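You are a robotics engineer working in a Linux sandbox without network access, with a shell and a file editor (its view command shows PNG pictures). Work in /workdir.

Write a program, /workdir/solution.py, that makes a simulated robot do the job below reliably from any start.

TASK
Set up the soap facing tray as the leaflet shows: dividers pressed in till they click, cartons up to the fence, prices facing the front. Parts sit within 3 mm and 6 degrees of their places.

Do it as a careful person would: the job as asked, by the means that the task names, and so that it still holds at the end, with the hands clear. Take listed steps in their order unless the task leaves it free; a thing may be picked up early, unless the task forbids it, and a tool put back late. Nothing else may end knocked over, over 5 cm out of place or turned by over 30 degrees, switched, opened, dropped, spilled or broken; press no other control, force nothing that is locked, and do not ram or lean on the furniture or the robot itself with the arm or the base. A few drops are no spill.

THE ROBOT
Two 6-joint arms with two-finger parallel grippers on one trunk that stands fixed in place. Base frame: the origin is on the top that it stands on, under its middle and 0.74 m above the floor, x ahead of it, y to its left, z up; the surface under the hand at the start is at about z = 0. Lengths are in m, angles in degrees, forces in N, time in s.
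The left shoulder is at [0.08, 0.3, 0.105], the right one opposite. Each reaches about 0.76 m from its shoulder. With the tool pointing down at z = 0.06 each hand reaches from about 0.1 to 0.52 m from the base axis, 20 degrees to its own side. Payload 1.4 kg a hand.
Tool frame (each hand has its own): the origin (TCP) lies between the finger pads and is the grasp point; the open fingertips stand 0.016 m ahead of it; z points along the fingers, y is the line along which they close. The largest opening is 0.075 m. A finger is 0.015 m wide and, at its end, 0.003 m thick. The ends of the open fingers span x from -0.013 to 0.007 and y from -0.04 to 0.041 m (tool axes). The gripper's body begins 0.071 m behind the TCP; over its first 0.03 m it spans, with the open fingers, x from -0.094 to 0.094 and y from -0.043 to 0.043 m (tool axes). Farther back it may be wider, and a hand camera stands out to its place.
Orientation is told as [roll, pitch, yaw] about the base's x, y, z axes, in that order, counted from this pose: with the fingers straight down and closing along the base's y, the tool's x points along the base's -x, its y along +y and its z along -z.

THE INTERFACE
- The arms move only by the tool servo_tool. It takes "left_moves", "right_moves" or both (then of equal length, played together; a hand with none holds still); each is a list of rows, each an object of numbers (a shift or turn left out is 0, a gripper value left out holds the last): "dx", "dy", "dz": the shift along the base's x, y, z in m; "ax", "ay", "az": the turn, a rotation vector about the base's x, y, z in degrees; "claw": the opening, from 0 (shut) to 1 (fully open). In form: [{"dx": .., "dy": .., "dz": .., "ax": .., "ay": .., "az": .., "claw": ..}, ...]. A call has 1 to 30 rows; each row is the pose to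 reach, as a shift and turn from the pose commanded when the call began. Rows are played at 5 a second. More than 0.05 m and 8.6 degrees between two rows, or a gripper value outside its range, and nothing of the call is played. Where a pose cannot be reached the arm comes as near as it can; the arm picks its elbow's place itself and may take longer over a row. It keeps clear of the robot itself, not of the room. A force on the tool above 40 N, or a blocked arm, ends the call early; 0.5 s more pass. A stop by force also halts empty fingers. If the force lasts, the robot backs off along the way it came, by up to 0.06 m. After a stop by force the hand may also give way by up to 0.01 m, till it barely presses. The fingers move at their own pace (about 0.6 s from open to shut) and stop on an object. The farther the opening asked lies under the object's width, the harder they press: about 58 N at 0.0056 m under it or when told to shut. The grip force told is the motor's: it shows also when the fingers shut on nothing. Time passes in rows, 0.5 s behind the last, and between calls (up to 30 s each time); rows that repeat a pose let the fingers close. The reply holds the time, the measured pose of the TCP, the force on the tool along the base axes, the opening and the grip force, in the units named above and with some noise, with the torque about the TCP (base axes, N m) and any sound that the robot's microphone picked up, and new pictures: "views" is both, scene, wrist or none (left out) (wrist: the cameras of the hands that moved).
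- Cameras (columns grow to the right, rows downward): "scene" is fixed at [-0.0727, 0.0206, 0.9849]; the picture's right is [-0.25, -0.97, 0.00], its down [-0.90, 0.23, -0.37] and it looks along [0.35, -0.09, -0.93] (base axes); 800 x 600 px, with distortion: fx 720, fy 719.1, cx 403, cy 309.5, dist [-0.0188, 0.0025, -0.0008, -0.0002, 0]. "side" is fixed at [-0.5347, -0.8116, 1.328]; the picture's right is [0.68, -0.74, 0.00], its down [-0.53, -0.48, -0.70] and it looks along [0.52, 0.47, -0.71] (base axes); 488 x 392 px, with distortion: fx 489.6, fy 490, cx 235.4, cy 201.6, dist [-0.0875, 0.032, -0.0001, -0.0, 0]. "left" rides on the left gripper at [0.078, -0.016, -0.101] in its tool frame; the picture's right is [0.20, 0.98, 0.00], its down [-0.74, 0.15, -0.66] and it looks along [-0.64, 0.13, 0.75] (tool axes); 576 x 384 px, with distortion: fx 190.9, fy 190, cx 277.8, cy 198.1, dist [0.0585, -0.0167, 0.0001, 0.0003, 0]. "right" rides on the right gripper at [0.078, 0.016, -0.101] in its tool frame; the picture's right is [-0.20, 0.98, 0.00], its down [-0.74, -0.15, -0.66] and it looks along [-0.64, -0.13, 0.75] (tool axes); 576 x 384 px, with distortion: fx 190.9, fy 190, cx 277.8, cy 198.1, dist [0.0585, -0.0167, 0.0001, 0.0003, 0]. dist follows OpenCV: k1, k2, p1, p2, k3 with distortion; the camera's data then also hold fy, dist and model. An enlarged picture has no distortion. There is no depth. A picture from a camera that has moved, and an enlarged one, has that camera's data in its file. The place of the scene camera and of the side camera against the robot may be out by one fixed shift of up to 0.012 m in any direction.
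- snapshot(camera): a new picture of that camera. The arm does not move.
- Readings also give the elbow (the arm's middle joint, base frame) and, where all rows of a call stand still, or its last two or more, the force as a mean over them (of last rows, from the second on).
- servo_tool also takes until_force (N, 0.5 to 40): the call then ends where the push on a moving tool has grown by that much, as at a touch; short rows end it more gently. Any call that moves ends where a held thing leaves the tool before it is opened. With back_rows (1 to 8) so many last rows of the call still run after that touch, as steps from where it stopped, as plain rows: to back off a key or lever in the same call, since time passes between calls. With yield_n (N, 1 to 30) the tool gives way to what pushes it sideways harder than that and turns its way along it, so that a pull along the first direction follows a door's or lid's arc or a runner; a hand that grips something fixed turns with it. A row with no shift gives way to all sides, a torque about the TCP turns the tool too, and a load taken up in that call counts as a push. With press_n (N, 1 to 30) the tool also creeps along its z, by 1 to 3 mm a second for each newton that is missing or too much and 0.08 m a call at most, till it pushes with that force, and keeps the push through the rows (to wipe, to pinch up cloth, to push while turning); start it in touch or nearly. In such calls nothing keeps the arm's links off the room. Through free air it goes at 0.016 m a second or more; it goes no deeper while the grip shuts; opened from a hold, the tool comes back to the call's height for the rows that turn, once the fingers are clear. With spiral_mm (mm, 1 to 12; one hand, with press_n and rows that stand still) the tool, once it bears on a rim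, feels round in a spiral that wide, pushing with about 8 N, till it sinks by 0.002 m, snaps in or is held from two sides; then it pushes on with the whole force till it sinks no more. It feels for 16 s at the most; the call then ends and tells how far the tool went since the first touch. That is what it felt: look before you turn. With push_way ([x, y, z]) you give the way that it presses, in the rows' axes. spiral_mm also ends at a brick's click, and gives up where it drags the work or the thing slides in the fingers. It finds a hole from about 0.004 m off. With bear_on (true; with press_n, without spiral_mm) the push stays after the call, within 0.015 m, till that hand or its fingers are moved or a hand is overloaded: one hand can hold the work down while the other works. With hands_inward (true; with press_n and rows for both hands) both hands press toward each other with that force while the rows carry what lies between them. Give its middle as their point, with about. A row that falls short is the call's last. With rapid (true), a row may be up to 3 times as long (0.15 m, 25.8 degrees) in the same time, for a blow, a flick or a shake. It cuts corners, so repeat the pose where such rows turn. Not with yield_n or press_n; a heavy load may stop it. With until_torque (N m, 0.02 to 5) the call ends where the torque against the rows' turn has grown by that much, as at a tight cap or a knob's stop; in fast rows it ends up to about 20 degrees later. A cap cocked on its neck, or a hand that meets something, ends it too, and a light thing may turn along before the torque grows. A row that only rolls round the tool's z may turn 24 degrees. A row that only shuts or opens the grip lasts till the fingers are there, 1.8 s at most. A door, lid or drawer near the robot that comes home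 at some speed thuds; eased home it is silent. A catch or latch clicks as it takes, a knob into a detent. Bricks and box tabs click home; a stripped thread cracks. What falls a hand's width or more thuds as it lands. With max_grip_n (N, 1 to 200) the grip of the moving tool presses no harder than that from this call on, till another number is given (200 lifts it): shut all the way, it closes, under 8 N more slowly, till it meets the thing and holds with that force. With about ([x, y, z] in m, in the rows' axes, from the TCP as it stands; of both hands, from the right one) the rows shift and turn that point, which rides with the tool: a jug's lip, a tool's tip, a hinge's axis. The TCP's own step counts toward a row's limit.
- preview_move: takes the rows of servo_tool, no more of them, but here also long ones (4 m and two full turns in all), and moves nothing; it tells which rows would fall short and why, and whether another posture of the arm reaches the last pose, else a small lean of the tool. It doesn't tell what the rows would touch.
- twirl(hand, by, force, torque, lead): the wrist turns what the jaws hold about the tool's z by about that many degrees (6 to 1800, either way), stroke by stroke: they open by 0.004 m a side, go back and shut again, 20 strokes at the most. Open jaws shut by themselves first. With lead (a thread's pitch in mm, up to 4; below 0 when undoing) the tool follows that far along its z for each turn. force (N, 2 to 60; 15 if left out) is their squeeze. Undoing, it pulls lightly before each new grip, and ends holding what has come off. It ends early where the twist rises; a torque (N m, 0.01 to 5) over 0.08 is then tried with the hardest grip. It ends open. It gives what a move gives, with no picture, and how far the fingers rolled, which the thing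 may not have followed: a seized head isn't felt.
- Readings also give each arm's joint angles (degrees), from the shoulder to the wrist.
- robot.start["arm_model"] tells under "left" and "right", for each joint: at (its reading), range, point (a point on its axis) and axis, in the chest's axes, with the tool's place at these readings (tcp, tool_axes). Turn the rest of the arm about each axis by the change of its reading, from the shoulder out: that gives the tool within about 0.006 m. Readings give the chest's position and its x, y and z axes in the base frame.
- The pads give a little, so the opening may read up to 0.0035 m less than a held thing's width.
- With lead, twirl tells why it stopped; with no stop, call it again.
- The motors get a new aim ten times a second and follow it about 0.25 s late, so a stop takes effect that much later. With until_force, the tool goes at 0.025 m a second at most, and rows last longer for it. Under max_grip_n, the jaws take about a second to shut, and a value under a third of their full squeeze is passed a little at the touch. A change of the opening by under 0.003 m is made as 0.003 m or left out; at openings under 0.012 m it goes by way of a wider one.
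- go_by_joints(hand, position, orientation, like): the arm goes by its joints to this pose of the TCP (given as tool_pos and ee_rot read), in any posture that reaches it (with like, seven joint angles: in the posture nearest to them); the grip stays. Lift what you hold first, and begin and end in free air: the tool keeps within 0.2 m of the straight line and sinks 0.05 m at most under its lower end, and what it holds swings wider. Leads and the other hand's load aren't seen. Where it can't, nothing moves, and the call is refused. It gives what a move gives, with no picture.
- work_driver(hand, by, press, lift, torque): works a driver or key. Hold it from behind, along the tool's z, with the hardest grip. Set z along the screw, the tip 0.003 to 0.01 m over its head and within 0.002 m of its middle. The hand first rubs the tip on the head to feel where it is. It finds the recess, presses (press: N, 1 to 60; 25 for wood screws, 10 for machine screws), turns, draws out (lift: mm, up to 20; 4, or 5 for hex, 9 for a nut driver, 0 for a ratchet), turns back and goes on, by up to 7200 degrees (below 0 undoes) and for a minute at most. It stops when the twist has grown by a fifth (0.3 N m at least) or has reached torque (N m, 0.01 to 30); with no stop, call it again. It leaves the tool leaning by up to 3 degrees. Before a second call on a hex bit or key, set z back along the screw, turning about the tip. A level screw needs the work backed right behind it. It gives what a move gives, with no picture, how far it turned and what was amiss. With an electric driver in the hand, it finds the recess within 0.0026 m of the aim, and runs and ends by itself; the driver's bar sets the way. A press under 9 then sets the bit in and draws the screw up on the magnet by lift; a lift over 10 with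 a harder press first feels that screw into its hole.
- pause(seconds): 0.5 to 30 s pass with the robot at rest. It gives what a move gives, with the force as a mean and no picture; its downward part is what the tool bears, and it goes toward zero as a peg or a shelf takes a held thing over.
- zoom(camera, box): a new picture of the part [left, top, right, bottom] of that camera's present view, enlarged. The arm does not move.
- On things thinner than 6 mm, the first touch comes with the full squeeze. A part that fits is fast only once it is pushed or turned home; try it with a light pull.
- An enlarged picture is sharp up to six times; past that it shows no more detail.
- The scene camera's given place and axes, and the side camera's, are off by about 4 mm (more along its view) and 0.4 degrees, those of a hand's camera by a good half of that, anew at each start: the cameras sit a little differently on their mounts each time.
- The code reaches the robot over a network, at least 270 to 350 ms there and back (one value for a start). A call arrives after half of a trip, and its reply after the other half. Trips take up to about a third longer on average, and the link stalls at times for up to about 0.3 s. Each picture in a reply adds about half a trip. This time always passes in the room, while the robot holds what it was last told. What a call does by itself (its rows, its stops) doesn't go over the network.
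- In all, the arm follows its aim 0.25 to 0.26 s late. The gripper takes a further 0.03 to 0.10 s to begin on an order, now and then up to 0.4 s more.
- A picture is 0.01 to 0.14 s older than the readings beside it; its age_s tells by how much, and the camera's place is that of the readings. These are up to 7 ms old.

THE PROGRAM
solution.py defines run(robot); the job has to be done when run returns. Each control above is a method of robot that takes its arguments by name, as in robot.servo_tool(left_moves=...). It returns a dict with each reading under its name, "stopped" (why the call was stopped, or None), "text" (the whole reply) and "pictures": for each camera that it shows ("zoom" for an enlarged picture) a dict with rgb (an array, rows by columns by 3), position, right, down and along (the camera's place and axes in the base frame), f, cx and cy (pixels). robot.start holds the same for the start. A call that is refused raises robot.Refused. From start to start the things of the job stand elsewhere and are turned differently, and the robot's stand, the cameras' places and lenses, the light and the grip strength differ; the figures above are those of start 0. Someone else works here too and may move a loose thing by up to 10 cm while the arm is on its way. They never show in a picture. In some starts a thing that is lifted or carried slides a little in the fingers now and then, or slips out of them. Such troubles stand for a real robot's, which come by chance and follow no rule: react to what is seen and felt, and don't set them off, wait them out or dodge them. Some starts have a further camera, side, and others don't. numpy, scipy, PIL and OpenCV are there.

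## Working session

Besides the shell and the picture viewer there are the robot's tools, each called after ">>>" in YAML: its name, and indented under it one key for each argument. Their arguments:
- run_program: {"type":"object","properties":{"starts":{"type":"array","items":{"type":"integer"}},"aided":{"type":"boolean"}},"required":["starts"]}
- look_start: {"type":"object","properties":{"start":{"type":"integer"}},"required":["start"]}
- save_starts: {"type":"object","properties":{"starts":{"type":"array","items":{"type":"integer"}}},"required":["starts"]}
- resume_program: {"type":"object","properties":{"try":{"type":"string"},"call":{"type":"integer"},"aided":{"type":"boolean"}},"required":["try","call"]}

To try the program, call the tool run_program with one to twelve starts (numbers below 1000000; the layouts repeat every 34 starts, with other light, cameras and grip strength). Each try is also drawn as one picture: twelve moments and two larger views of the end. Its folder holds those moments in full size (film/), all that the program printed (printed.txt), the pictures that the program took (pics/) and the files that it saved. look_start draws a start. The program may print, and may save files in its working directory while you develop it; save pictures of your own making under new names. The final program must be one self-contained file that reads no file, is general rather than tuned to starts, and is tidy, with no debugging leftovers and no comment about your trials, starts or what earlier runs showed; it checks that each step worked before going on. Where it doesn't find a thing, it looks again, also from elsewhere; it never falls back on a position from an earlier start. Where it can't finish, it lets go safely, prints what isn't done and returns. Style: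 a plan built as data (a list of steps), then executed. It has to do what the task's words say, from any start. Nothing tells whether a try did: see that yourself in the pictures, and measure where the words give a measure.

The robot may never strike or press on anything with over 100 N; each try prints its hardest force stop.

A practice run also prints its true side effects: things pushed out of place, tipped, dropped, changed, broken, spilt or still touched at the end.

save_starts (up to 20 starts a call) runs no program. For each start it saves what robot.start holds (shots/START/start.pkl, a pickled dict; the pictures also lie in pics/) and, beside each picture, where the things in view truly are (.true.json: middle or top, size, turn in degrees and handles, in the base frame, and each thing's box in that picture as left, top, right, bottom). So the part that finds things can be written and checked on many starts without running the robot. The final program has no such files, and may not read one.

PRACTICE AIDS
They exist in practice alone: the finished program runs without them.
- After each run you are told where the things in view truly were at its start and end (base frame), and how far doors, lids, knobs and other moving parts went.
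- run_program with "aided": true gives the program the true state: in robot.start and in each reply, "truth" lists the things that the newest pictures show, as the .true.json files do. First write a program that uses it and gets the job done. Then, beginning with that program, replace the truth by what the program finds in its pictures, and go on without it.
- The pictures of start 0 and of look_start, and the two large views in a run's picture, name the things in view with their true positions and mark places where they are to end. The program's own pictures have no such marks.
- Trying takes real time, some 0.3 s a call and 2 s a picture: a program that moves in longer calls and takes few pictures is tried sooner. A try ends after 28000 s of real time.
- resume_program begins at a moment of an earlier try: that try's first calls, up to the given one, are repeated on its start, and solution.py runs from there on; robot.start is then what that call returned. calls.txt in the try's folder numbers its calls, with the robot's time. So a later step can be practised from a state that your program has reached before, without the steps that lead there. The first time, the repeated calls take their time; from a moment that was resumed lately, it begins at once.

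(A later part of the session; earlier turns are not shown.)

>>> run_program:
  starts: [177,195,196,197,198,199,200,207,210,211,217,222]
  aided: true

```text
start 177: the program ran to its end; ended at 2319 s after 1191 calls; force stops 0; side effects: none; picture: runs/037_start177/film.png
truly, at the start (base frame, m): facing tray base middle [0.372, -0.204, 0.016], turned 83.0 degrees; pull sled middle [0.425, 0.155, 0.027], turned 102.0 degrees; pull sled middle [0.434, 0.056, 0.027], turned -83.0 degrees; pull sled middle [0.41, -0.028, 0.027], turned -97.0 degrees; front fence middle [0.494, -0.187, 0.023], turned -90.0 degrees; pink price ticket middle [0.292, -0.354, 0.005], turned 11.0 degrees; pink soap carton middle [0.161, -0.345, 0.036], turned -105.0 degrees; pink soap carton middle [0.429, -0.388, 0.036], turned -91.0 degrees; green price ticket middle [0.232, -0.065, 0.005], turned 160.0 degrees; green soap carton middle [0.334, -0.495, 0.036], turned -88.0 degrees; green soap carton middle [0.356, -0.407, 0.036], turned -97.0 degrees; yellow price ticket middle [0.165, -0.173, 0.005], turned 168.0 degrees; yellow soap carton middle [0.169, -0.472, 0.036], turned -70.0 degrees; yellow soap carton middle [0.513, -0.379, 0.036], turned -102.0 degrees; lane divider middle [0.213, 0.112, 0.033], turned -89.0 degrees; lane divider middle [0.213, 0.072, 0.033], turned -89.0 degrees
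truly, at the end (base frame, m): facing tray base middle [0.372, -0.204, 0.016], turned 83.0 degrees; pull sled middle [0.392, -0.206, 0.037], turned 83.0 degrees; pull sled middle [0.401, -0.137, 0.037], turned 83.0 degrees; pull sled middle [0.386, -0.276, 0.037], turned 83.0 degrees; front fence middle [0.421, -0.209, 0.028], turned -97.0 degrees; pink price ticket middle [0.414, -0.28, 0.04], turned 83.0 degrees; pink soap carton middle [0.359, -0.273, 0.05], turned 83.0 degrees; pink soap carton middle [0.393, -0.276, 0.05], turned -99.0 degrees; green price ticket middle [0.422, -0.21, 0.04], turned 83.0 degrees; green soap carton middle [0.368, -0.203, 0.05], turned -96.0 degrees; green soap carton middle [0.399, -0.207, 0.05], turned -96.0 degrees; yellow price ticket middle [0.431, -0.14, 0.04], turned 83.0 degrees; yellow soap carton middle [0.377, -0.135, 0.05], turned -97.0 degrees; yellow soap carton middle [0.408, -0.139, 0.05], turned -97.0 degrees; lane divider middle [0.382, -0.099, 0.033], turned -97.0 degrees; lane divider middle [0.373, -0.169, 0.033], turned -97.0 degrees
At the yellow ticket: the left arm was stopped: the pose is out of its reach.

start 195: the program ran to its end; ended at 2841 s after 1412 calls; force stops 6, the hardest at 40 N; side effects: none; picture: runs/037_start195/film.png
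truly, at the start (base frame, m): facing tray base middle [0.387, -0.031, 0.016], turned -94.0 degrees; pull sled middle [0.585, 0.366, 0.027], turned 122.0 degrees; pull sled middle [0.47, 0.259, 0.027], turned -67.0 degrees; pull sled middle [0.454, 0.157, 0.027], turned -105.0 degrees; front fence middle [0.504, -0.032, 0.023], turned -92.0 degrees; pink price ticket middle [0.272, -0.053, 0.006], turned -78.0 degrees; pink soap carton middle [0.265, -0.232, 0.036], turned 140.0 degrees; pink soap carton middle [0.472, -0.213, 0.036], turned -89.0 degrees; green price ticket middle [0.531, -0.262, 0.005], turned -14.0 degrees; green soap carton middle [0.379, -0.29, 0.036], turned -84.0 degrees; green soap carton middle [0.362, -0.208, 0.036], turned -77.0 degrees; yellow price ticket middle [0.211, 0.256, 0.005], turned -138.0 degrees; yellow soap carton middle [0.218, -0.319, 0.036], turned -78.0 degrees; yellow soap carton middle [0.453, -0.292, 0.036], turned 26.0 degrees; lane divider middle [0.312, 0.275, 0.033], turned -96.0 degrees; lane divider middle [0.308, 0.235, 0.033], turned -96.0 degrees
truly, at the end (base frame, m): facing tray base middle [0.376, -0.034, 0.016], turned -89.0 degrees; pull sled middle [0.354, 0.036, 0.037], turned -89.0 degrees; pull sled middle [0.356, -0.034, 0.037], turned -90.0 degrees; pull sled middle [0.355, -0.104, 0.037], turned -89.0 degrees; front fence middle [0.327, -0.035, 0.028], turned 91.0 degrees; pink price ticket middle [0.326, 0.036, 0.04], turned -89.0 degrees; pink soap carton middle [0.265, -0.232, 0.036], turned 140.0 degrees; pink soap carton middle [0.468, -0.229, 0.036], turned -100.0 degrees; green price ticket middle [0.52, -0.268, 0.005], turned -26.0 degrees; green soap carton middle [0.379, -0.29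, 0.036], turned -84.0 degrees; green soap carton middle [0.362, -0.208, 0.036], turned -77.0 degrees; yellow price ticket middle [0.211, 0.256, 0.005], turned -138.0 degrees; yellow soap carton middle [0.218, -0.319, 0.036], turned -78.0 degrees; yellow soap carton middle [0.434, -0.297, 0.036], turned 22.0 degrees; lane divider middle [0.379, -0.069, 0.033], turned -89.0 degrees; lane divider middle [0.378, 0.001, 0.033], turned -89.0 degrees
eps the right fingers from the green ticket.
At the green ticket: the right arm was stopped: stopped in row 11 (right hand): the force on the tool passed its limit at 40 N (the readings are from after the stop); the commanded pose is now the measured one.
At the green ticket: the right arm was stopped: stopped in row 3 (right hand): the arm was blocked (forearm on something outside); the commanded pose is now the measured one.
At the green ticket: something keeps the right fingers from the green ticket.
At the green ticket: the right arm was stopped: stopped in row 3 (right hand): the force on the tool passed its limit at 40 N (the readings are from after the stop); the commanded pose is now the measured one.
At the green ticket: something keeps the right fingers from the green ticket.
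At the green ticket: the right arm was stopped: stopped in row 4 (right hand): the force on the tool passed its limit at 40 N (the readings are from after the stop); the commanded pose is now the measured one.
At the green ticket: something keeps the right fingers from the green ticket.
At the green ticket: something keeps the right fingers from the green ticket.
At the green ticket: the right arm was stopped: stopped in row 5 (right hand): the force on the tool passed its limit at 40 N (the readings are from after the stop); the commanded pose is now the measured one.
At the green ticket: something keeps the right fingers from the green ticket.
At the green ticket: the right arm was stopped: stopped in row 11 (right hand): the force on the tool passed its limit at 40 N (the readings are from after the stop); the commanded pose is now the measured one.
At the green ticket: the right arm was stopped: stopped in row 5 (right hand): the force on the tool passed its limit at 40 N (the readings are from after the stop); the commanded pose is now the measured one.
At the green ticket: something keeps the right fingers from the green ticket.
Giving up: the green ticket cannot be brought to its place.
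Not done: the green ticket at (0, -49.4, 40) mm on the tray.
Not done: the yellow ticket at (70, -49.4, 40) mm on the tray.
Not done: the pink carton at (-70, -27.8, 50) mm on the tray.
Not done: the green carton at (0, -27.8, 50) mm on the tray.
Not done: the yellow carton at (70, -27.8, 50) mm on the tray.
Not done: the pink carton at (-70, 3.2, 50) mm on the tray.
Not done: the green carton at (0, 3.2, 50) mm on the tray.
Not done: the yellow carton at (70, 3.2, 50) mm on the tray.

start 196: the program ran to its end; ended at 1544 s after 796 calls; force stops 0; side effects: none; picture: runs/037_start196/film.png
truly, at the start (base frame, m): facing tray base middle [0.369, -0.035, 0.016], turned -85.0 degrees; pull sled middle [0.572, 0.377, 0.027], turned -96.0 degrees; pull sled middle [0.466, 0.284, 0.027], turned 73.0 degrees; pull sled middle [0.464, 0.191, 0.027], turned -95.0 degrees; front fence middle [0.502, 0.005, 0.023], turned -82.0 degrees; pink price ticket middle [0.203, -0.154, 0.005], turned -142.0 degrees; pink soap carton middle [0.296, -0.228, 0.036], turned -96.0 degrees; pink soap carton middle [0.544, -0.214, 0.036], turned -125.0 degrees; green price ticket middle [0.184, 0.039, 0.005], turned -68.0 degrees; green soap carton middle [0.366, -0.345, 0.036], turned -78.0 degrees; green soap carton middle [0.441, -0.213, 0.036], turned -74.0 degrees; yellow price ticket middle [0.19, -0.218, 0.005], turned -82.0 degrees; yellow soap carton middle [0.266, -0.308, 0.036], turned -100.0 degrees; yellow soap carton middle [0.488, -0.355, 0.036], turned -159.0 degrees; lane divider middle [0.292, 0.328, 0.033], turned -87.0 degrees; lane divider middle [0.293, 0.288, 0.033], turned -87.0 degrees
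truly, at the end (base frame, m): facing tray base middle [0.369, -0.035, 0.016], turned -85.0 degrees; pull sled middle [0.343, 0.033, 0.037], turned -85.0 degrees; pull sled middle [0.353, -0.107, 0.037], turned -85.0 degrees; pull sled middle [0.348, -0.037, 0.037], turned -85.0 degrees; front fence middle [0.32, -0.039, 0.028], turned -85.0 degrees; pink price ticket middle [0.314, 0.03, 0.04], turned -85.0 degrees; pink soap carton middle [0.334, 0.032, 0.05], turned -85.0 degrees; pink soap carton middle [0.366, 0.035, 0.05], turned -85.0 degrees; green price ticket middle [0.319, -0.039, 0.04], turned -86.0 degrees; green soap carton middle [0.341, -0.038, 0.05], turned -87.0 degrees; green soap carton middle [0.372, -0.035, 0.05], turned -85.0 degrees; yellow price ticket middle [0.325, -0.108, 0.04], turned -85.0 degrees; yellow soap carton middle [0.348, -0.106, 0.05], turned -85.0 degrees; yellow soap carton middle [0.378, -0.104, 0.05], turned -85.0 degrees; lane divider middle [0.362, 0.069, 0.033], turned -85.0 degrees; lane divider middle [0.368, 0.0, 0.033], turned -85.0 degrees

start 197: the program ran to its end; ended at 1996 s after 1032 calls; force stops 0; side effects: none; picture: runs/037_start197/film.png
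truly, at the start (base frame, m): facing tray base middle [0.391, -0.021, 0.016], turned -92.0 degrees; pull sled middle [0.63, 0.392, 0.027], turned 107.0 degrees; pull sled middle [0.461, 0.282, 0.027], turned -62.0 degrees; pull sled middle [0.44, 0.193, 0.027], turned -90.0 degrees; front fence middle [0.51, 0.03, 0.023], turned -92.0 degrees; pink price ticket middle [0.188, 0.189, 0.005], turned 31.0 degrees; pink soap carton middle [0.236, -0.187, 0.036], turned -83.0 degrees; pink soap carton middle [0.432, -0.21, 0.036], turned -76.0 degrees; green price ticket middle [0.344, -0.227, 0.005], turned -117.0 degrees; green soap carton middle [0.383, -0.329, 0.036], turned -95.0 degrees; green soap carton middle [0.502, -0.181, 0.036], turned -84.0 degrees; yellow price ticket middle [0.183, 0.11, 0.005], turned -158.0 degrees; yellow soap carton middle [0.256, -0.3, 0.036], turned -141.0 degrees; yellow soap carton middle [0.449, -0.31, 0.036], turned -178.0 degrees; lane divider middle [0.309, 0.274, 0.033], turned -92.0 degrees; lane divider middle [0.308, 0.234, 0.033], turned -92.0 degrees
truly, at the end (base frame, m): facing tray base middle [0.391, -0.021, 0.016], turned -92.0 degrees; pull sled middle [0.373, 0.05, 0.037], turned -93.0 degrees; pull sled middle [0.368, -0.09, 0.037], turned -92.0 degrees; pull sled middle [0.371, -0.021, 0.037], turned -92.0 degrees; front fence middle [0.342, -0.019, 0.028], turned -92.0 degrees; pink price ticket middle [0.344, 0.05, 0.04], turned -92.0 degrees; pink soap carton middle [0.365, 0.05, 0.05], turned -92.0 degrees; pink soap carton middle [0.397, 0.047, 0.05], turned -92.0 degrees; green price ticket middle [0.341, -0.02, 0.04], turned -92.0 degrees; green soap carton middle [0.363, -0.019, 0.05], turned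 -92.0 degrees; green soap carton middle [0.394, -0.022, 0.05], turned -92.0 degrees; yellow price ticket middle [0.339, -0.09, 0.04], turned -92.0 degrees; yellow soap carton middle [0.36, -0.091, 0.05], turned -92.0 degrees; yellow soap carton middle [0.392, -0.092, 0.05], turned -92.0 degrees; lane divider middle [0.393, -0.057, 0.033], turned -92.0 degrees; lane divider middle [0.395, 0.013, 0.033], turned -92.0 degrees
At the divider: the divider sticks in its guides.
At the sled: the left fingers did not close on the sled.
At the sled: the left fingers did not close on the sled.
At the sled: the left fingers did not close on the sled.
At the sled: the left fingers did not close on the sled.
At the sled: the left fingers did not close on the sled.
At the sled: the left fingers did not close on the sled.
At the sled: the left fingers did not close on the sled.
At the sled: the left fingers did not close on the sled.
At the sled: the left fingers did not close on the sled.
At the sled: the left fingers did not close on the sled.
At the sled: the left fingers did not close on the sled.
At the sled: the left fingers did not close on the sled.
At the pink ticket: the pink ticket sticks in its guides.

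start 198: the program ran to its end; ended at 1618 s after 845 calls; force stops 0; side effects: none; picture: runs/037_start198/film.png
truly, at the start (base frame, m): facing tray base middle [0.369, 0.078, 0.016], turned -90.0 degrees; pull sled middle [0.57, 0.427, 0.027], turned -90.0 degrees; pull sled middle [0.432, 0.406, 0.027], turned -96.0 degrees; pull sled middle [0.41, 0.283, 0.027], turned -92.0 degrees; front fence middle [0.497, 0.102, 0.023], turned -87.0 degrees; pink price ticket middle [0.201, 0.041, 0.005], turned -14.0 degrees; pink soap carton middle [0.266, -0.131, 0.036], turned -87.0 degrees; pink soap carton middle [0.465, -0.128, 0.036], turned 6.0 degrees; green price ticket middle [0.161, -0.123, 0.005], turned 109.0 degrees; green soap carton middle [0.349, -0.205, 0.036], turned -121.0 degrees; green soap carton middle [0.341, -0.1, 0.036], turned -84.0 degrees; yellow price ticket middle [0.218, -0.061, 0.005], turned 115.0 degrees; yellow soap carton middle [0.272, -0.243, 0.036], turned -118.0 degrees; yellow soap carton middle [0.496, -0.2, 0.036], turned -98.0 degrees; lane divider middle [0.255, 0.361, 0.033], turned -91.0 degrees; lane divider middle [0.255, 0.321, 0.033], turned -91.0 degrees
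truly, at the end (base frame, m): facing tray base middle [0.369, 0.078, 0.016], turned -90.0 degrees; pull sled middle [0.348, 0.148, 0.037], turned -90.0 degrees; pull sled middle [0.348, 0.077, 0.037], turned -90.0 degrees; pull sled middle [0.348, 0.008, 0.037], turned -90.0 degrees; front fence middle [0.319, 0.078, 0.028], turned -90.0 degrees; pink price ticket middle [0.319, 0.147, 0.04], turned -90.0 degrees; pink soap carton middle [0.341, 0.148, 0.05], turned -90.0 degrees; pink soap carton middle [0.373, 0.148, 0.05], turned -90.0 degrees; green price ticket middle [0.319, 0.079, 0.04], turned -89.0 degrees; green soap carton middle [0.372, 0.078, 0.05], turned -90.0 degrees; green soap carton middle [0.34, 0.079, 0.05], turned -90.0 degrees; yellow price ticket middle [0.319, 0.008, 0.04], turned -90.0 degrees; yellow soap carton middle [0.34, 0.006, 0.05], turned -90.0 degrees; yellow soap carton middle [0.371, 0.007, 0.05], turned -90.0 degrees; lane divider middle [0.371, 0.043, 0.033], turned -90.0 degrees; lane divider middle [0.371, 0.183, 0.033], turned -90.0 degrees
At the pink ticket: the left camera does not show the pink ticket as expected.

start 199: the program ran to its end; ended at 1274 s after 654 calls; force stops 0; side effects: none; picture: runs/037_start199/film.png
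truly, at the start (base frame, m): facing tray base middle [0.386, 0.006, 0.016], turned -85.0 degrees; pull sled middle [0.553, 0.359, 0.027], turned 100.0 degrees; pull sled middle [0.433, 0.267, 0.027], turned -100.0 degrees; pull sled middle [0.462, 0.195, 0.027], turned -92.0 degrees; front fence middle [0.505, -0.01, 0.023], turned -90.0 degrees; pink price ticket middle [0.288, 0.105, 0.005], turned 94.0 degrees; pink soap carton middle [0.192, -0.17, 0.036], turned -112.0 degrees; pink soap carton middle [0.528, -0.199, 0.036], turned -55.0 degrees; green price ticket middle [0.195, 0.158, 0.005], turned -98.0 degrees; green soap carton middle [0.261, -0.217, 0.036], turned -57.0 degrees; green soap carton middle [0.374, -0.247, 0.036], turned -118.0 degrees; yellow price ticket middle [0.388, 0.345, 0.005], turned -88.0 degrees; yellow soap carton middle [0.269, -0.346, 0.036], turned -98.0 degrees; yellow soap carton middle [0.432, -0.18, 0.036], turned -86.0 degrees; lane divider middle [0.29, 0.327, 0.033], turned -87.0 degrees; lane divider middle [0.292, 0.288, 0.033], turned -87.0 degrees
truly, at the end (base frame, m): facing tray base middle [0.419, 0.16, 0.021], turned -79.0 degrees; pull sled middle [0.365, -0.014, 0.027], turned 61.0 degrees; pull sled middle [0.423, 0.085, 0.046], turned -76.0 degrees; pull sled middle [0.413, 0.159, 0.043], turned -79.0 degrees; front fence middle [0.402, 0.154, 0.087], turned -61.0 degrees; pink price ticket middle [0.458, 0.094, 0.039], turned -80.0 degrees; pink soap carton middle [0.192, -0.17, 0.036], turned -112.0 degrees; pink soap carton middle [0.528, -0.199, 0.036], turned -55.0 degrees; green price ticket middle [0.195, 0.158, 0.005], turned -98.0 degrees; green soap carton middle [0.261, -0.217, 0.036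], turned -57.0 degrees; green soap carton middle [0.374, -0.247, 0.036], turned -118.0 degrees; yellow price ticket middle [0.388, 0.345, 0.005], turned -88.0 degrees; yellow soap carton middle [0.269, -0.346, 0.036], turned -98.0 degrees; yellow soap carton middle [0.432, -0.18, 0.036], turned -86.0 degrees; lane divider middle [0.416, 0.195, 0.038], turned -79.0 degrees; lane divider middle [0.429, 0.126, 0.038], turned -79.0 degrees
At the sled: the left arm was stopped: stopped in row 6 (left hand): the held thing left the tool; the commanded pose is now the measured one.
The sled has slipped out of the left hand.
At the sled: the left camera does not show the sled and the tray as expected.
At the sled: the left camera does not show the sled and the tray as expected.
At the sled: the left camera does not show the sled and the tray as expected.
At the sled: the left camera does not show the sled and the tray as expected.
At the sled: the left camera does not show the sled and the tray as expected.
At the sled: the left camera does not show the sled and the tray as expected.
At the sled: the left camera does not show the sled and the tray as expected.
At the sled: the left camera does not show the sled and the tray as expected.
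At the sled: the left camera does not show the sled and the tray as expected.
At the sled: the left camera does not show the sled and the tray as expected.
At the sled: the left camera does not show the sled and the tray as expected.
At the sled: the left camera does not show the sled and the tray as expected.
At the sled: the left camera does not show the sled and the tray as expected.
Giving up: the sled cannot be brought to its place.
Not done: the sled at (-70, -21, 37) mm on the tray.
Not done: the green ticket at (0, -49.4, 40) mm on the tray.
Not done: the yellow ticket at (70, -49.4, 40) mm on the tray.
Not done: the pink carton at (-70, -27.8, 50) mm on the tray.
Not done: the green carton at (0, -27.8, 50) mm on the tray.
Not done: the yellow carton at (70, -27.8, 50) mm on the tray.
Not done: the pink carton at (-70, 3.2, 50) mm on the tray.
Not done: the green carton at (0, 3.2, 50) mm on the tray.
Not done: the yellow carton at (70, 3.2, 50) mm on the tray.

start 200: the program ran to its end; ended at 1631 s after 877 calls; force stops 0; side effects: none; picture: runs/037_start200/film.png
truly, at the start (base frame, m): facing tray base middle [0.389, 0.098, 0.016], turned -87.0 degrees; pull sled middle [0.473, 0.437, 0.027], turned -93.0 degrees; pull sled middle [0.46, 0.348, 0.027], turned -89.0 degrees; pull sled middle [0.469, 0.269, 0.027], turned -87.0 degrees; front fence middle [0.507, 0.09, 0.023], turned -89.0 degrees; pink price ticket middle [0.262, -0.153, 0.005], turned -5.0 degrees; pink soap carton middle [0.287, -0.099, 0.036], turned 33.0 degrees; pink soap carton middle [0.586, -0.083, 0.036], turned -64.0 degrees; green price ticket middle [0.319, -0.224, 0.005], turned 110.0 degrees; green soap carton middle [0.386, -0.242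, 0.036], turned -69.0 degrees; green soap carton middle [0.397, -0.11, 0.036], turned -98.0 degrees; yellow price ticket middle [0.19, 0.246, 0.005], turned -125.0 degrees; yellow soap carton middle [0.182, -0.163, 0.036], turned -76.0 degrees; yellow soap carton middle [0.457, -0.158, 0.036], turned -113.0 degrees; lane divider middle [0.294, 0.397, 0.033], turned -81.0 degrees; lane divider middle [0.301, 0.358, 0.033], turned -81.0 degrees
truly, at the end (base frame, m): facing tray base middle [0.389, 0.098, 0.016], turned -87.0 degrees; pull sled middle [0.364, 0.167, 0.037], turned -87.0 degrees; pull sled middle [0.372, 0.027, 0.037], turned -87.0 degrees; pull sled middle [0.369, 0.097, 0.037], turned -87.0 degrees; front fence middle [0.34, 0.095, 0.028], turned -87.0 degrees; pink price ticket middle [0.335, 0.165, 0.04], turned -87.0 degrees; pink soap carton middle [0.356, 0.166, 0.05], turned 93.0 degrees; pink soap carton middle [0.388, 0.168, 0.05], turned 93.0 degrees; green price ticket middle [0.339, 0.096, 0.04], turned -87.0 degrees; green soap carton middle [0.393, 0.098, 0.05], turned -85.0 degrees; green soap carton middle [0.36, 0.097, 0.05], turned -87.0 degrees; yellow price ticket middle [0.344, 0.026, 0.04], turned -87.0 degrees; yellow soap carton middle [0.395, 0.029, 0.05], turned -87.0 degrees; yellow soap carton middle [0.364, 0.027, 0.05], turned -87.0 degrees; lane divider middle [0.389, 0.133, 0.033], turned -86.0 degrees; lane divider middle [0.394, 0.063, 0.033], turned -86.0 degrees

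start 207: the program ran to its end; ended at 1573 s after 818 calls; force stops 0; side effects: none; picture: runs/037_start207/film.png
truly, at the start (base frame, m): facing tray base middle [0.393, -0.018, 0.016], turned -94.0 degrees; pull sled middle [0.543, 0.37, 0.027], turned 88.0 degrees; pull sled middle [0.395, 0.267, 0.027], turned -67.0 degrees; pull sled middle [0.455, 0.177, 0.027], turned -79.0 degrees; front fence middle [0.505, -0.01, 0.023], turned -90.0 degrees; pink price ticket middle [0.289, 0.045, 0.008], turned 90.0 degrees; pink soap carton middle [0.224, -0.198, 0.036], turned -80.0 degrees; pink soap carton middle [0.533, -0.218, 0.036], turned -58.0 degrees; green price ticket middle [0.199, 0.084, 0.005], turned -67.0 degrees; green soap carton middle [0.374, -0.318, 0.036], turned -67.0 degrees; green soap carton middle [0.398, -0.202, 0.036], turned -166.0 degrees; yellow price ticket middle [0.202, -0.063, 0.005], turned -107.0 degrees; yellow soap carton middle [0.277, -0.272, 0.036], turned -26.0 degrees; yellow soap carton middle [0.436, -0.277, 0.036], turned -97.0 degrees; lane divider middle [0.209, 0.277, 0.033], turned -70.0 degrees; lane divider middle [0.223, 0.239, 0.033], turned -70.0 degrees
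truly, at the end (base frame, m): facing tray base middle [0.393, -0.018, 0.016], turned -94.0 degrees; pull sled middle [0.377, 0.054, 0.037], turned -94.0 degrees; pull sled middle [0.372, -0.016, 0.037], turned -94.0 degrees; pull sled middle [0.367, -0.086, 0.037], turned -94.0 degrees; front fence middle [0.344, -0.014, 0.028], turned -94.0 degrees; pink price ticket middle [0.349, 0.055, 0.04], turned -94.0 degrees; pink soap carton middle [0.402, 0.052, 0.05], turned -94.0 degrees; pink soap carton middle [0.371, 0.054, 0.05], turned -94.0 degrees; green price ticket middle [0.344, -0.013, 0.04], turned -94.0 degrees; green soap carton middle [0.365, -0.016, 0.05], turned -95.0 degrees; green soap carton middle [0.396, -0.019, 0.05], turned 86.0 degrees; yellow price ticket middle [0.339, -0.085, 0.04], turned -95.0 degrees; yellow soap carton middle [0.391, -0.087, 0.05], turned -93.0 degrees; yellow soap carton middle [0.36, -0.086, 0.05], turned -94.0 degrees; lane divider middle [0.403, 0.086, 0.033], turned -94.0 degrees; lane divider middle [0.398, 0.017, 0.033], turned -94.0 degrees
At the pink ticket: the pink ticket lies another way than it seemed to.
At the pink ticket: the pink ticket sticks in its guides.
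At the pink carton: the right arm was stopped: stopped in row 5 (right hand): the held thing left the tool; the commanded pose is now the measured one.
The pink carton has slipped out of the right hand.

start 210: the program ran to its end; ended at 1572 s after 771 calls; force stops 0; side effects: none; picture: runs/037_start210/film.png
truly, at the start (base frame, m): facing tray base middle [0.383, 0.107, 0.016], turned -88.0 degrees; pull sled middle [0.468, 0.466, 0.027], turned -86.0 degrees; pull sled middle [0.449, 0.394, 0.027], turned -98.0 degrees; pull sled middle [0.382, 0.304, 0.027], turned -107.0 degrees; front fence middle [0.494, 0.098, 0.023], turned -90.0 degrees; pink price ticket middle [0.222, 0.097, 0.011], turned 57.0 degrees; pink soap carton middle [0.188, -0.015, 0.036], turned -103.0 degrees; pink soap carton middle [0.471, -0.108, 0.036], turned -73.0 degrees; green price ticket middle [0.545, -0.11, 0.005], turned 11.0 degrees; green soap carton middle [0.362, -0.177, 0.036], turned -90.0 degrees; green soap carton middle [0.345, -0.106, 0.036], turned 57.0 degrees; yellow price ticket middle [0.194, 0.2, 0.005], turned -35.0 degrees; yellow soap carton middle [0.404, -0.257, 0.036], turned -120.0 degrees; yellow soap carton middle [0.455, -0.187, 0.036], turned -8.0 degrees; lane divider middle [0.25, 0.426, 0.033], turned -122.0 degrees; lane divider middle [0.229, 0.392, 0.033], turned -122.0 degrees
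truly, at the end (base frame, m): facing tray base middle [0.383, 0.107, 0.016], turned -88.0 degrees; pull sled middle [0.36, 0.177, 0.037], turned -88.0 degrees; pull sled middle [0.362, 0.106, 0.037], turned -89.0 degrees; pull sled middle [0.364, 0.036, 0.037], turned -89.0 degrees; front fence middle [0.334, 0.105, 0.028], turned -88.0 degrees; pink price ticket middle [0.331, 0.176, 0.04], turned -89.0 degrees; pink soap carton middle [0.353, 0.176, 0.05], turned -89.0 degrees; pink soap carton middle [0.385, 0.177, 0.05], turned -89.0 degrees; green price ticket middle [0.333, 0.105, 0.04], turned -89.0 degrees; green soap carton middle [0.386, 0.106, 0.05], turned 91.0 degrees; green soap carton middle [0.356, 0.105, 0.05], turned 91.0 degrees; yellow price ticket middle [0.335, 0.034, 0.04], turned -89.0 degrees; yellow soap carton middle [0.357, 0.036, 0.05], turned -89.0 degrees; yellow soap carton middle [0.388, 0.038, 0.05], turned -89.0 degrees; lane divider middle [0.389, 0.002, 0.033], turned -88.0 degrees; lane divider middle [0.387, 0.072, 0.033], turned -88.0 degrees
At the pink ticket: the pink ticket lies another way than it seemed to.
At the pink carton: the right arm was stopped: stopped in row 6 (right hand): the held thing left the tool; the commanded pose is now the measured one.
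The pink carton has slipped out of the right hand.

start 211: the program ran to its end; ended at 1768 s after 898 calls; force stops 0; side effects: none; picture: runs/037_start211/film.png
truly, at the start (base frame, m): facing tray base middle [0.372, -0.204, 0.016], turned 83.0 degrees; pull sled middle [0.425, 0.155, 0.027], turned 102.0 degrees; pull sled middle [0.434, 0.056, 0.027], turned -83.0 degrees; pull sled middle [0.41, -0.028, 0.027], turned -97.0 degrees; front fence middle [0.494, -0.187, 0.023], turned -90.0 degrees; pink price ticket middle [0.292, -0.354, 0.005], turned 11.0 degrees; pink soap carton middle [0.161, -0.345, 0.036], turned -105.0 degrees; pink soap carton middle [0.429, -0.388, 0.036], turned -91.0 degrees; green price ticket middle [0.232, -0.065, 0.005], turned 160.0 degrees; green soap carton middle [0.334, -0.495, 0.036], turned -88.0 degrees; green soap carton middle [0.356, -0.407, 0.036], turned -97.0 degrees; yellow price ticket middle [0.165, -0.173, 0.005], turned 168.0 degrees; yellow soap carton middle [0.169, -0.472, 0.036], turned -70.0 degrees; yellow soap carton middle [0.513, -0.379, 0.036], turned -102.0 degrees; lane divider middle [0.213, 0.112, 0.033], turned -89.0 degrees; lane divider middle [0.213, 0.072, 0.033], turned -89.0 degrees
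truly, at the end (base frame, m): facing tray base middle [0.372, -0.204, 0.016], turned 83.0 degrees; pull sled middle [0.392, -0.206, 0.037], turned 83.0 degrees; pull sled middle [0.401, -0.137, 0.037], turned 83.0 degrees; pull sled middle [0.384, -0.275, 0.037], turned 83.0 degrees; front fence middle [0.421, -0.21, 0.028], turned -97.0 degrees; pink price ticket middle [0.414, -0.279, 0.04], turned 83.0 degrees; pink soap carton middle [0.36, -0.272, 0.05], turned 83.0 degrees; pink soap carton middle [0.391, -0.277, 0.05], turned -97.0 degrees; green price ticket middle [0.422, -0.209, 0.04], turned 83.0 degrees; green soap carton middle [0.399, -0.208, 0.05], turned -96.0 degrees; green soap carton middle [0.368, -0.204, 0.05], turned -97.0 degrees; yellow price ticket middle [0.43, -0.141, 0.04], turned 83.0 degrees; yellow soap carton middle [0.409, -0.138, 0.05], turned -95.0 degrees; yellow soap carton middle [0.376, -0.134, 0.05], turned -97.0 degrees; lane divider middle [0.382, -0.099, 0.033], turned -97.0 degrees; lane divider middle [0.373, -0.169, 0.033], turned -97.0 degrees
At the yellow ticket: the left arm was stopped: the pose is out of its reach.
At the pink carton: the right arm was stopped: stopped in row 6 (right hand): the held thing left the tool; the commanded pose is now the measured one.
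The pink carton has slipped out of the right hand.

start 217: the program ran to its end; ended at 1778 s after 958 calls; force stops 0; side effects: none; picture: runs/037_start217/film.png
truly, at the start (base frame, m): facing tray base middle [0.387, -0.028, 0.016], turned -91.0 degrees; pull sled middle [0.477, 0.323, 0.027], turned -101.0 degrees; pull sled middle [0.468, 0.25, 0.027], turned -86.0 degrees; pull sled middle [0.392, 0.141, 0.027], turned -89.0 degrees; front fence middle [0.506, 0.005, 0.023], turned -91.0 degrees; pink price ticket middle [0.164, 0.018, 0.005], turned -42.0 degrees; pink soap carton middle [0.283, -0.215, 0.036], turned 172.0 degrees; pink soap carton middle [0.485, -0.231, 0.036], turned -88.0 degrees; green price ticket middle [0.244, -0.095, 0.011], turned -116.0 degrees; green soap carton middle [0.397, -0.311, 0.036], turned 154.0 degrees; green soap carton middle [0.401, -0.236, 0.036], turned -76.0 degrees; yellow price ticket middle [0.221, -0.151, 0.005], turned -64.0 degrees; yellow soap carton middle [0.24, -0.316, 0.036], turned -67.0 degrees; yellow soap carton middle [0.578, -0.248, 0.036], turned -71.0 degrees; lane divider middle [0.197, 0.321, 0.033], turned -83.0 degrees; lane divider middle [0.201, 0.281, 0.033], turned -83.0 degrees
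truly, at the end (base frame, m): facing tray base middle [0.387, -0.028, 0.016], turned -91.0 degrees; pull sled middle [0.366, -0.027, 0.037], turned -91.0 degrees; pull sled middle [0.368, 0.043, 0.037], turned -91.0 degrees; pull sled middle [0.366, -0.098, 0.037], turned -91.0 degrees; front fence middle [0.338, -0.027, 0.028], turned -91.0 degrees; pink price ticket middle [0.338, 0.044, 0.04], turned -91.0 degrees; pink soap carton middle [0.391, 0.042, 0.05], turned 89.0 degrees; pink soap carton middle [0.36, 0.043, 0.05], turned -91.0 degrees; green price ticket middle [0.337, -0.027, 0.04], turned -91.0 degrees; green soap carton middle [0.39, -0.026, 0.05], turned 90.0 degrees; green soap carton middle [0.36, -0.028, 0.05], turned -90.0 degrees; yellow price ticket middle [0.337, -0.098, 0.04], turned -90.0 degrees; yellow soap carton middle [0.358, -0.097, 0.05], turned -91.0 degrees; yellow soap carton middle [0.388, -0.097, 0.05], turned -91.0 degrees; lane divider middle [0.391, 0.077, 0.033], turned -91.0 degrees; lane divider middle [0.39, 0.007, 0.033], turned -91.0 degrees
At the divider: the left arm was stopped: the pose is out of its reach.
At the divider: the left arm was stopped: the pose is out of its reach.
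At the sled: the left camera does not show the sled as expected.
At the green ticket: the green ticket lies another way than it seemed to.
At the yellow ticket: the right arm was stopped: the pose is out of its reach.
At the pink carton: the right hand cannot come over its goal.
While drawing back: the right arm was stopped: stopped in row 4 (right hand): the held thing left the tool; the commanded pose is now the measured one.
The pink carton has slipped out of the right hand.

start 222: the program ran to its end; ended at 1539 s after 816 calls; force stops 0; side effects: none; picture: runs/037_start222/film.png
truly, at the start (base frame, m): facing tray base middle [0.37, -0.006, 0.016], turned -90.0 degrees; pull sled middle [0.476, 0.342, 0.027], turned -96.0 degrees; pull sled middle [0.457, 0.252, 0.027], turned -88.0 degrees; pull sled middle [0.455, 0.176, 0.027], turned -93.0 degrees; front fence middle [0.506, 0.015, 0.023], turned -85.0 degrees; pink price ticket middle [0.227, -0.326, 0.005], turned 69.0 degrees; pink soap carton middle [0.19, -0.139, 0.036], turned -70.0 degrees; pink soap carton middle [0.442, -0.222, 0.036], turned -81.0 degrees; green price ticket middle [0.191, 0.141, 0.005], turned -39.0 degrees; green soap carton middle [0.306, -0.214, 0.036], turned -110.0 degrees; green soap carton middle [0.383, -0.25, 0.036], turned -81.0 degrees; yellow price ticket middle [0.198, 0.275, 0.005], turned -167.0 degrees; yellow soap carton middle [0.168, -0.253, 0.036], turned -59.0 degrees; yellow soap carton middle [0.57, -0.265, 0.036], turned 43.0 degrees; lane divider middle [0.298, 0.333, 0.033], turned -89.0 degrees; lane divider middle [0.299, 0.293, 0.033], turned -89.0 degrees
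truly, at the end (base frame, m): facing tray base middle [0.37, -0.006, 0.016], turned -90.0 degrees; pull sled middle [0.348, 0.064, 0.037], turned -90.0 degrees; pull sled middle [0.35, -0.077, 0.037], turned -90.0 degrees; pull sled middle [0.347, -0.006, 0.037], turned -90.0 degrees; front fence middle [0.321, -0.006, 0.028], turned -90.0 degrees; pink price ticket middle [0.32, 0.064, 0.04], turned -90.0 degrees; pink soap carton middle [0.341, 0.063, 0.05], turned -90.0 degrees; pink soap carton middle [0.374, 0.063, 0.05], turned -89.0 degrees; green price ticket middle [0.32, -0.006, 0.04], turned -90.0 degrees; green soap carton middle [0.373, -0.006, 0.05], turned -90.0 degrees; green soap carton middle [0.341, -0.007, 0.05], turned -90.0 degrees; yellow price ticket middle [0.321, -0.077, 0.04], turned -90.0 degrees; yellow soap carton middle [0.374, -0.076, 0.05], turned 90.0 degrees; yellow soap carton middle [0.342, -0.076, 0.05], turned 90.0 degrees; lane divider middle [0.372, 0.099, 0.033], turned -89.0 degrees; lane divider middle [0.372, 0.029, 0.033], turned -90.0 degrees
```

```bash
cd /workdir; grep -n "=====\|route\|TROUBLE\|FORGET\|STOPPED\|at grasp\|leaflet" runs/037_start195/trace.txt | cut -c1-210 | awk 'NR<4 || NR>22' | head -75
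```

```text
3:[7] leaflet 0.88 [74.  7. 57.]
40:[36] ===== ('divider', (105, 3.4, 33)) 1 126
41:[36] route 1.3 divider [0.303 0.151 0.033] [('left', [[-1.0, -0.0, -0.0], [0.0, 0.64, -0.77], [0.0, -0.0, 0.01]])] last  
283:[298] STOPPED stopped in row 11 (left hand): the held thing left the tool; the commanded pose is now the measured one
284:[298] TROUBLE the left arm was stopped: stopped in row 11 (left hand): the held thing left the tool; the commanded pose is now the measured one
289:[306] FORGET stand
300:[308] ===== ('sled', (-70, -21, 37)) 2 511
301:[308] route 4.9 sled [0.399 0.189 0.017] [('left', [[-0.0, -1.0, -0.0], [0.98, 0.0, -0.17], [-0.02, 0.05, 0.01]]), ('right', [[-0.0, -1.0, -0.0], [-0.5, 0.0, -0.87], [0.0, 0.05, 0.02]])] last  
310:[315] at grasp [ 0.7  0.2  0.1  1.5 -4.3 -3.9]
325:[333] TROUBLE the right fingers did not close on the sled
326:[336] TROUBLE servo_tool was refused: row 1 steps farther than a row can; nothing moved
331:[346] ===== ('sled', (-70, -21, 37)) 3 621
332:[346] route 4.8 sled [0.263 0.478 0.245] [('left', [[-0.0, -1.0, -0.01], [0.99, 0.0, -0.15], [-0.01, 0.06, 0.01]]), ('right', [[-1.0, -0.0, -0.0], [0.0, 0.17, -0.98], [0.0, -0.06, -0.01]])] last  
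378:[391] ===== ('fence', (0, -49.4, 27.5)) 1 710
379:[391] route 1.7 fence [ 0.474 -0.116  0.022] [('right', [[-0.0, -1.0, -0.0], [-0.34, 0.0, -0.94], [0.0, 0.0, 0.02]])] last  
385:[399] at grasp [ -0.6   1.1  -1.2  -3.9   5.1 -12.6]
407:[420] TROUBLE the fence sticks in its guides
414:[426] ===== ('fence', (0, -49.4, 27.5)) 2 784
415:[426] route 1.4 fence [ 0.276 -0.43   0.236] [('right', [[0.0, -1.0, -0.0], [-0.33, 0.0, -0.94], [0.0, -0.0, 0.02]])] last  
437:[445] TROUBLE the fence sticks in its guides
442:[450] ===== ('fence', (0, -49.4, 27.5)) 3 840
443:[450] route 2.2 fence [ 0.277 -0.432  0.237] [('right', [[-0.0, -1.0, 0.0], [-0.21, 0.0, -0.98], [0.0, -0.0, 0.02]])] last  
482:[482] TROUBLE the fence sticks in its guides
487:[487] ===== ('fence', (0, -49.4, 27.5)) 4 911
488:[487] route 2.7 fence [ 0.276 -0.432  0.24 ] [('right', [[0.0, -1.0, -0.0], [-0.04, 0.0, -1.0], [0.0, -0.0, 0.02]])] last  
515:[510] TROUBLE the fence sticks in its guides
520:[515] ===== ('fence', (0, -49.4, 27.5)) 5 966
521:[515] route 3.7 fence [ 0.28  -0.433  0.238] [('right', [[0.0, -1.0, -0.0], [0.08, 0.0, -1.0], [0.0, -0.0, 0.02]]), ('left', [[-0.0, -1.0, -0.0], [0.34, 0.0, 0.94], [-0.06, 0.0, -0.02]])] last  
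560:[555] TROUBLE the fence sticks in its guides
565:[560] ===== ('fence', (0, -49.4, 27.5)) 6 1058
566:[560] route 3.6 fence [0.329 0.452 0.252] [('left', [[-0.0, -1.0, -0.0], [0.36, -0.0, 0.93], [-0.06, 0.0, -0.01]]), ('right', [[0.0, 1.0, 0.0], [0.34, 0.0, -0.94], [0.06, 0.0, 0.02]])] last  
599:[597] TROUBLE the fence sticks in its guides
610:[604] FORGET green ticket
621:[605] ===== ('fence', (0, -49.4, 27.5)) 7 1148
622:[605] route 1.3 fence [ 0.227 -0.407  0.223] [('right', [[0.0, 1.0, -0.0], [0.25, -0.0, -0.97], [0.06, 0.0, 0.01]])] last  
638:[622] TROUBLE the fence sticks in its guides
646:[628] ===== ('fence', (0, -49.4, 27.5)) 8 1195
647:[628] route 2.6 fence [ 0.222 -0.404  0.225] [('right', [[0.0, 1.0, -0.0], [0.27, -0.0, -0.96], [0.06, 0.0, 0.01]])] last  
670:[649] TROUBLE the fence sticks in its guides
678:[655] ===== ('fence', (0, -49.4, 27.5)) 9 1246
679:[655] route 3.7 fence [ 0.222 -0.404  0.225] [('right', [[0.0, 1.0, -0.0], [0.27, -0.0, -0.96], [0.06, 0.0, 0.01]])] last  
701:[675] TROUBLE the fence sticks in its guides
707:[680] ===== ('fence', (0, -49.4, 27.5)) 10 1297
708:[680] route 3.3 fence [ 0.223 -0.405  0.228] [('right', [[0.0, 1.0, -0.0], [0.29, -0.0, -0.96], [0.06, 0.0, 0.01]]), ('left', [[-0.0, -1.0, -0.0], [0.34, 0.0, 0.94], [-0.0, 0.0, -0.02]])] last  
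743:[716] TROUBLE the fence sticks in its guides
751:[722] ===== ('fence', (0, -49.4, 27.5)) 11 1395
752:[722] route 1.3 fence [0.283 0.425 0.24 ] [('left', [[-0.0, -1.0, -0.0], [0.29, -0.0, 0.96], [-0.0, 0.0, -0.02]])] last  
776:[743] TROUBLE the fence sticks in its guides
784:[749] ===== ('fence', (0, -49.4, 27.5)) 12 1444
785:[749] route 2.6 fence [0.281 0.423 0.242] [('left', [[-0.01, -1.0, -0.0], [0.33, -0.0, 0.94], [-0.0, 0.0, -0.02]])] last  
805:[765] TROUBLE the fence sticks in its guides
812:[771] ===== ('fence', (0, -49.4, 27.5)) 13 1496
813:[771] route 3.7 fence [0.28  0.425 0.238] [('left', [[-0.01, -1.0, -0.0], [0.38, -0.01, 0.93], [-0.0, 0.0, -0.02]])] last  
833:[787] TROUBLE the fence sticks in its guides
839:[792] ===== ('fence', (0, -49.4, 27.5)) 14 1540
840:[792] route 3.7 fence [0.279 0.424 0.239] [('left', [[-0.0, -1.0, -0.0], [0.39, -0.01, 0.92], [-0.0, 0.0, -0.02]]), ('right', [[0.0, 1.0, 0.0], [0.34, 0.0, -0.94], [-0.06, 0.0, 0.02]])] last  
920:[867] TROUBLE the fence sticks in its guides
926:[872] ===== ('fence', (0, -49.4, 27.5)) 15 1671
927:[872] route 1.8 fence [ 0.329 -0.456  0.255] [('right', [[-0.0, 1.0, 0.0], [0.31, 0.0, -0.95], [-0.06, 0.0, 0.01]])] last  
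1079:[991] TROUBLE the fence sticks in its guides
1087:[997] ===== ('fence', (0, -49.4, 27.5)) 16 1866
1088:[997] route 2.6 fence [ 0.324 -0.454  0.237] [('right', [[-0.0, 1.0, -0.0], [0.57, -0.0, -0.82], [-0.06, -0.0, 0.01]])] last  
1126:[1029] ===== ('pink ticket', (-70, -49.4, 40)) 1 1918
1127:[1029] route 2.4 pink ticket [ 0.275 -0.058  0.005] [('right', [[-1.0, -0.0, -0.0], [0.0, 0.98, 0.17], [0.0, -0.01, -0.0]]), ('left', [[0.0, 1.0, 0.0], [0.34, 0.0, -0.94], [-0.0, 0.0, 0.02]])] last  
1133:[1036] at grasp [ -0.7   0.1  -0.3  -4.8  -2.5 -22.8]
1178:[1079] ===== ('pink ticket', (-70, -49.4, 40)) 2 2020
1179:[1079] route 0.4 pink ticket [0.328 0.032 0.04 ] [('left', [[0.0, 1.0, 0.0], [0.17, 0.0, -0.98], [-0.0, 0.0, 0.02]])] last in place 
1184:[1086] at grasp [-0.4 -0.5 -0.4 -3.7  2.9 -0.8]
1203:[1099] ===== ('green ticket', (0, -49.4, 40)) 1 2050
1204:[1099] route 9.8 green ticket [ 0.522 -0.273  0.024] [('right', [[0.0, 0.0, 1.0], [-0.77, 0.64, 0.0], [0.03, -0.01, 0.0]]), ('left', [[0.0, 1.0, 0.0], [0.64, 0.0, -0.77], [-0.01, 0.0, 0.02]])] last  EAGER
1214:[1103] TROUBLE the green ticket does not lie as it seemed to
1260:[1110] ===== ('green ticket', (0, -49.4, 40)) 2 2081
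1261:[1110] TROUBLE no hand can bring the green ticket to its place
1280:[1113] ===== ('green ticket', (0, -49.4, 40)) 3 2089
1281:[1113] route 7.2 green ticket [ 0.522 -0.273  0.016] [('right', [[0.0, 0.0, 1.0], [0.64, 0.77, 0.0], [0.0, -0.01, 0.0]]), ('left', [[-1.0, -0.0, -0.0], [0.0, 0.34, -0.94], [0.0, -0.0, 0.02]])] last  
```

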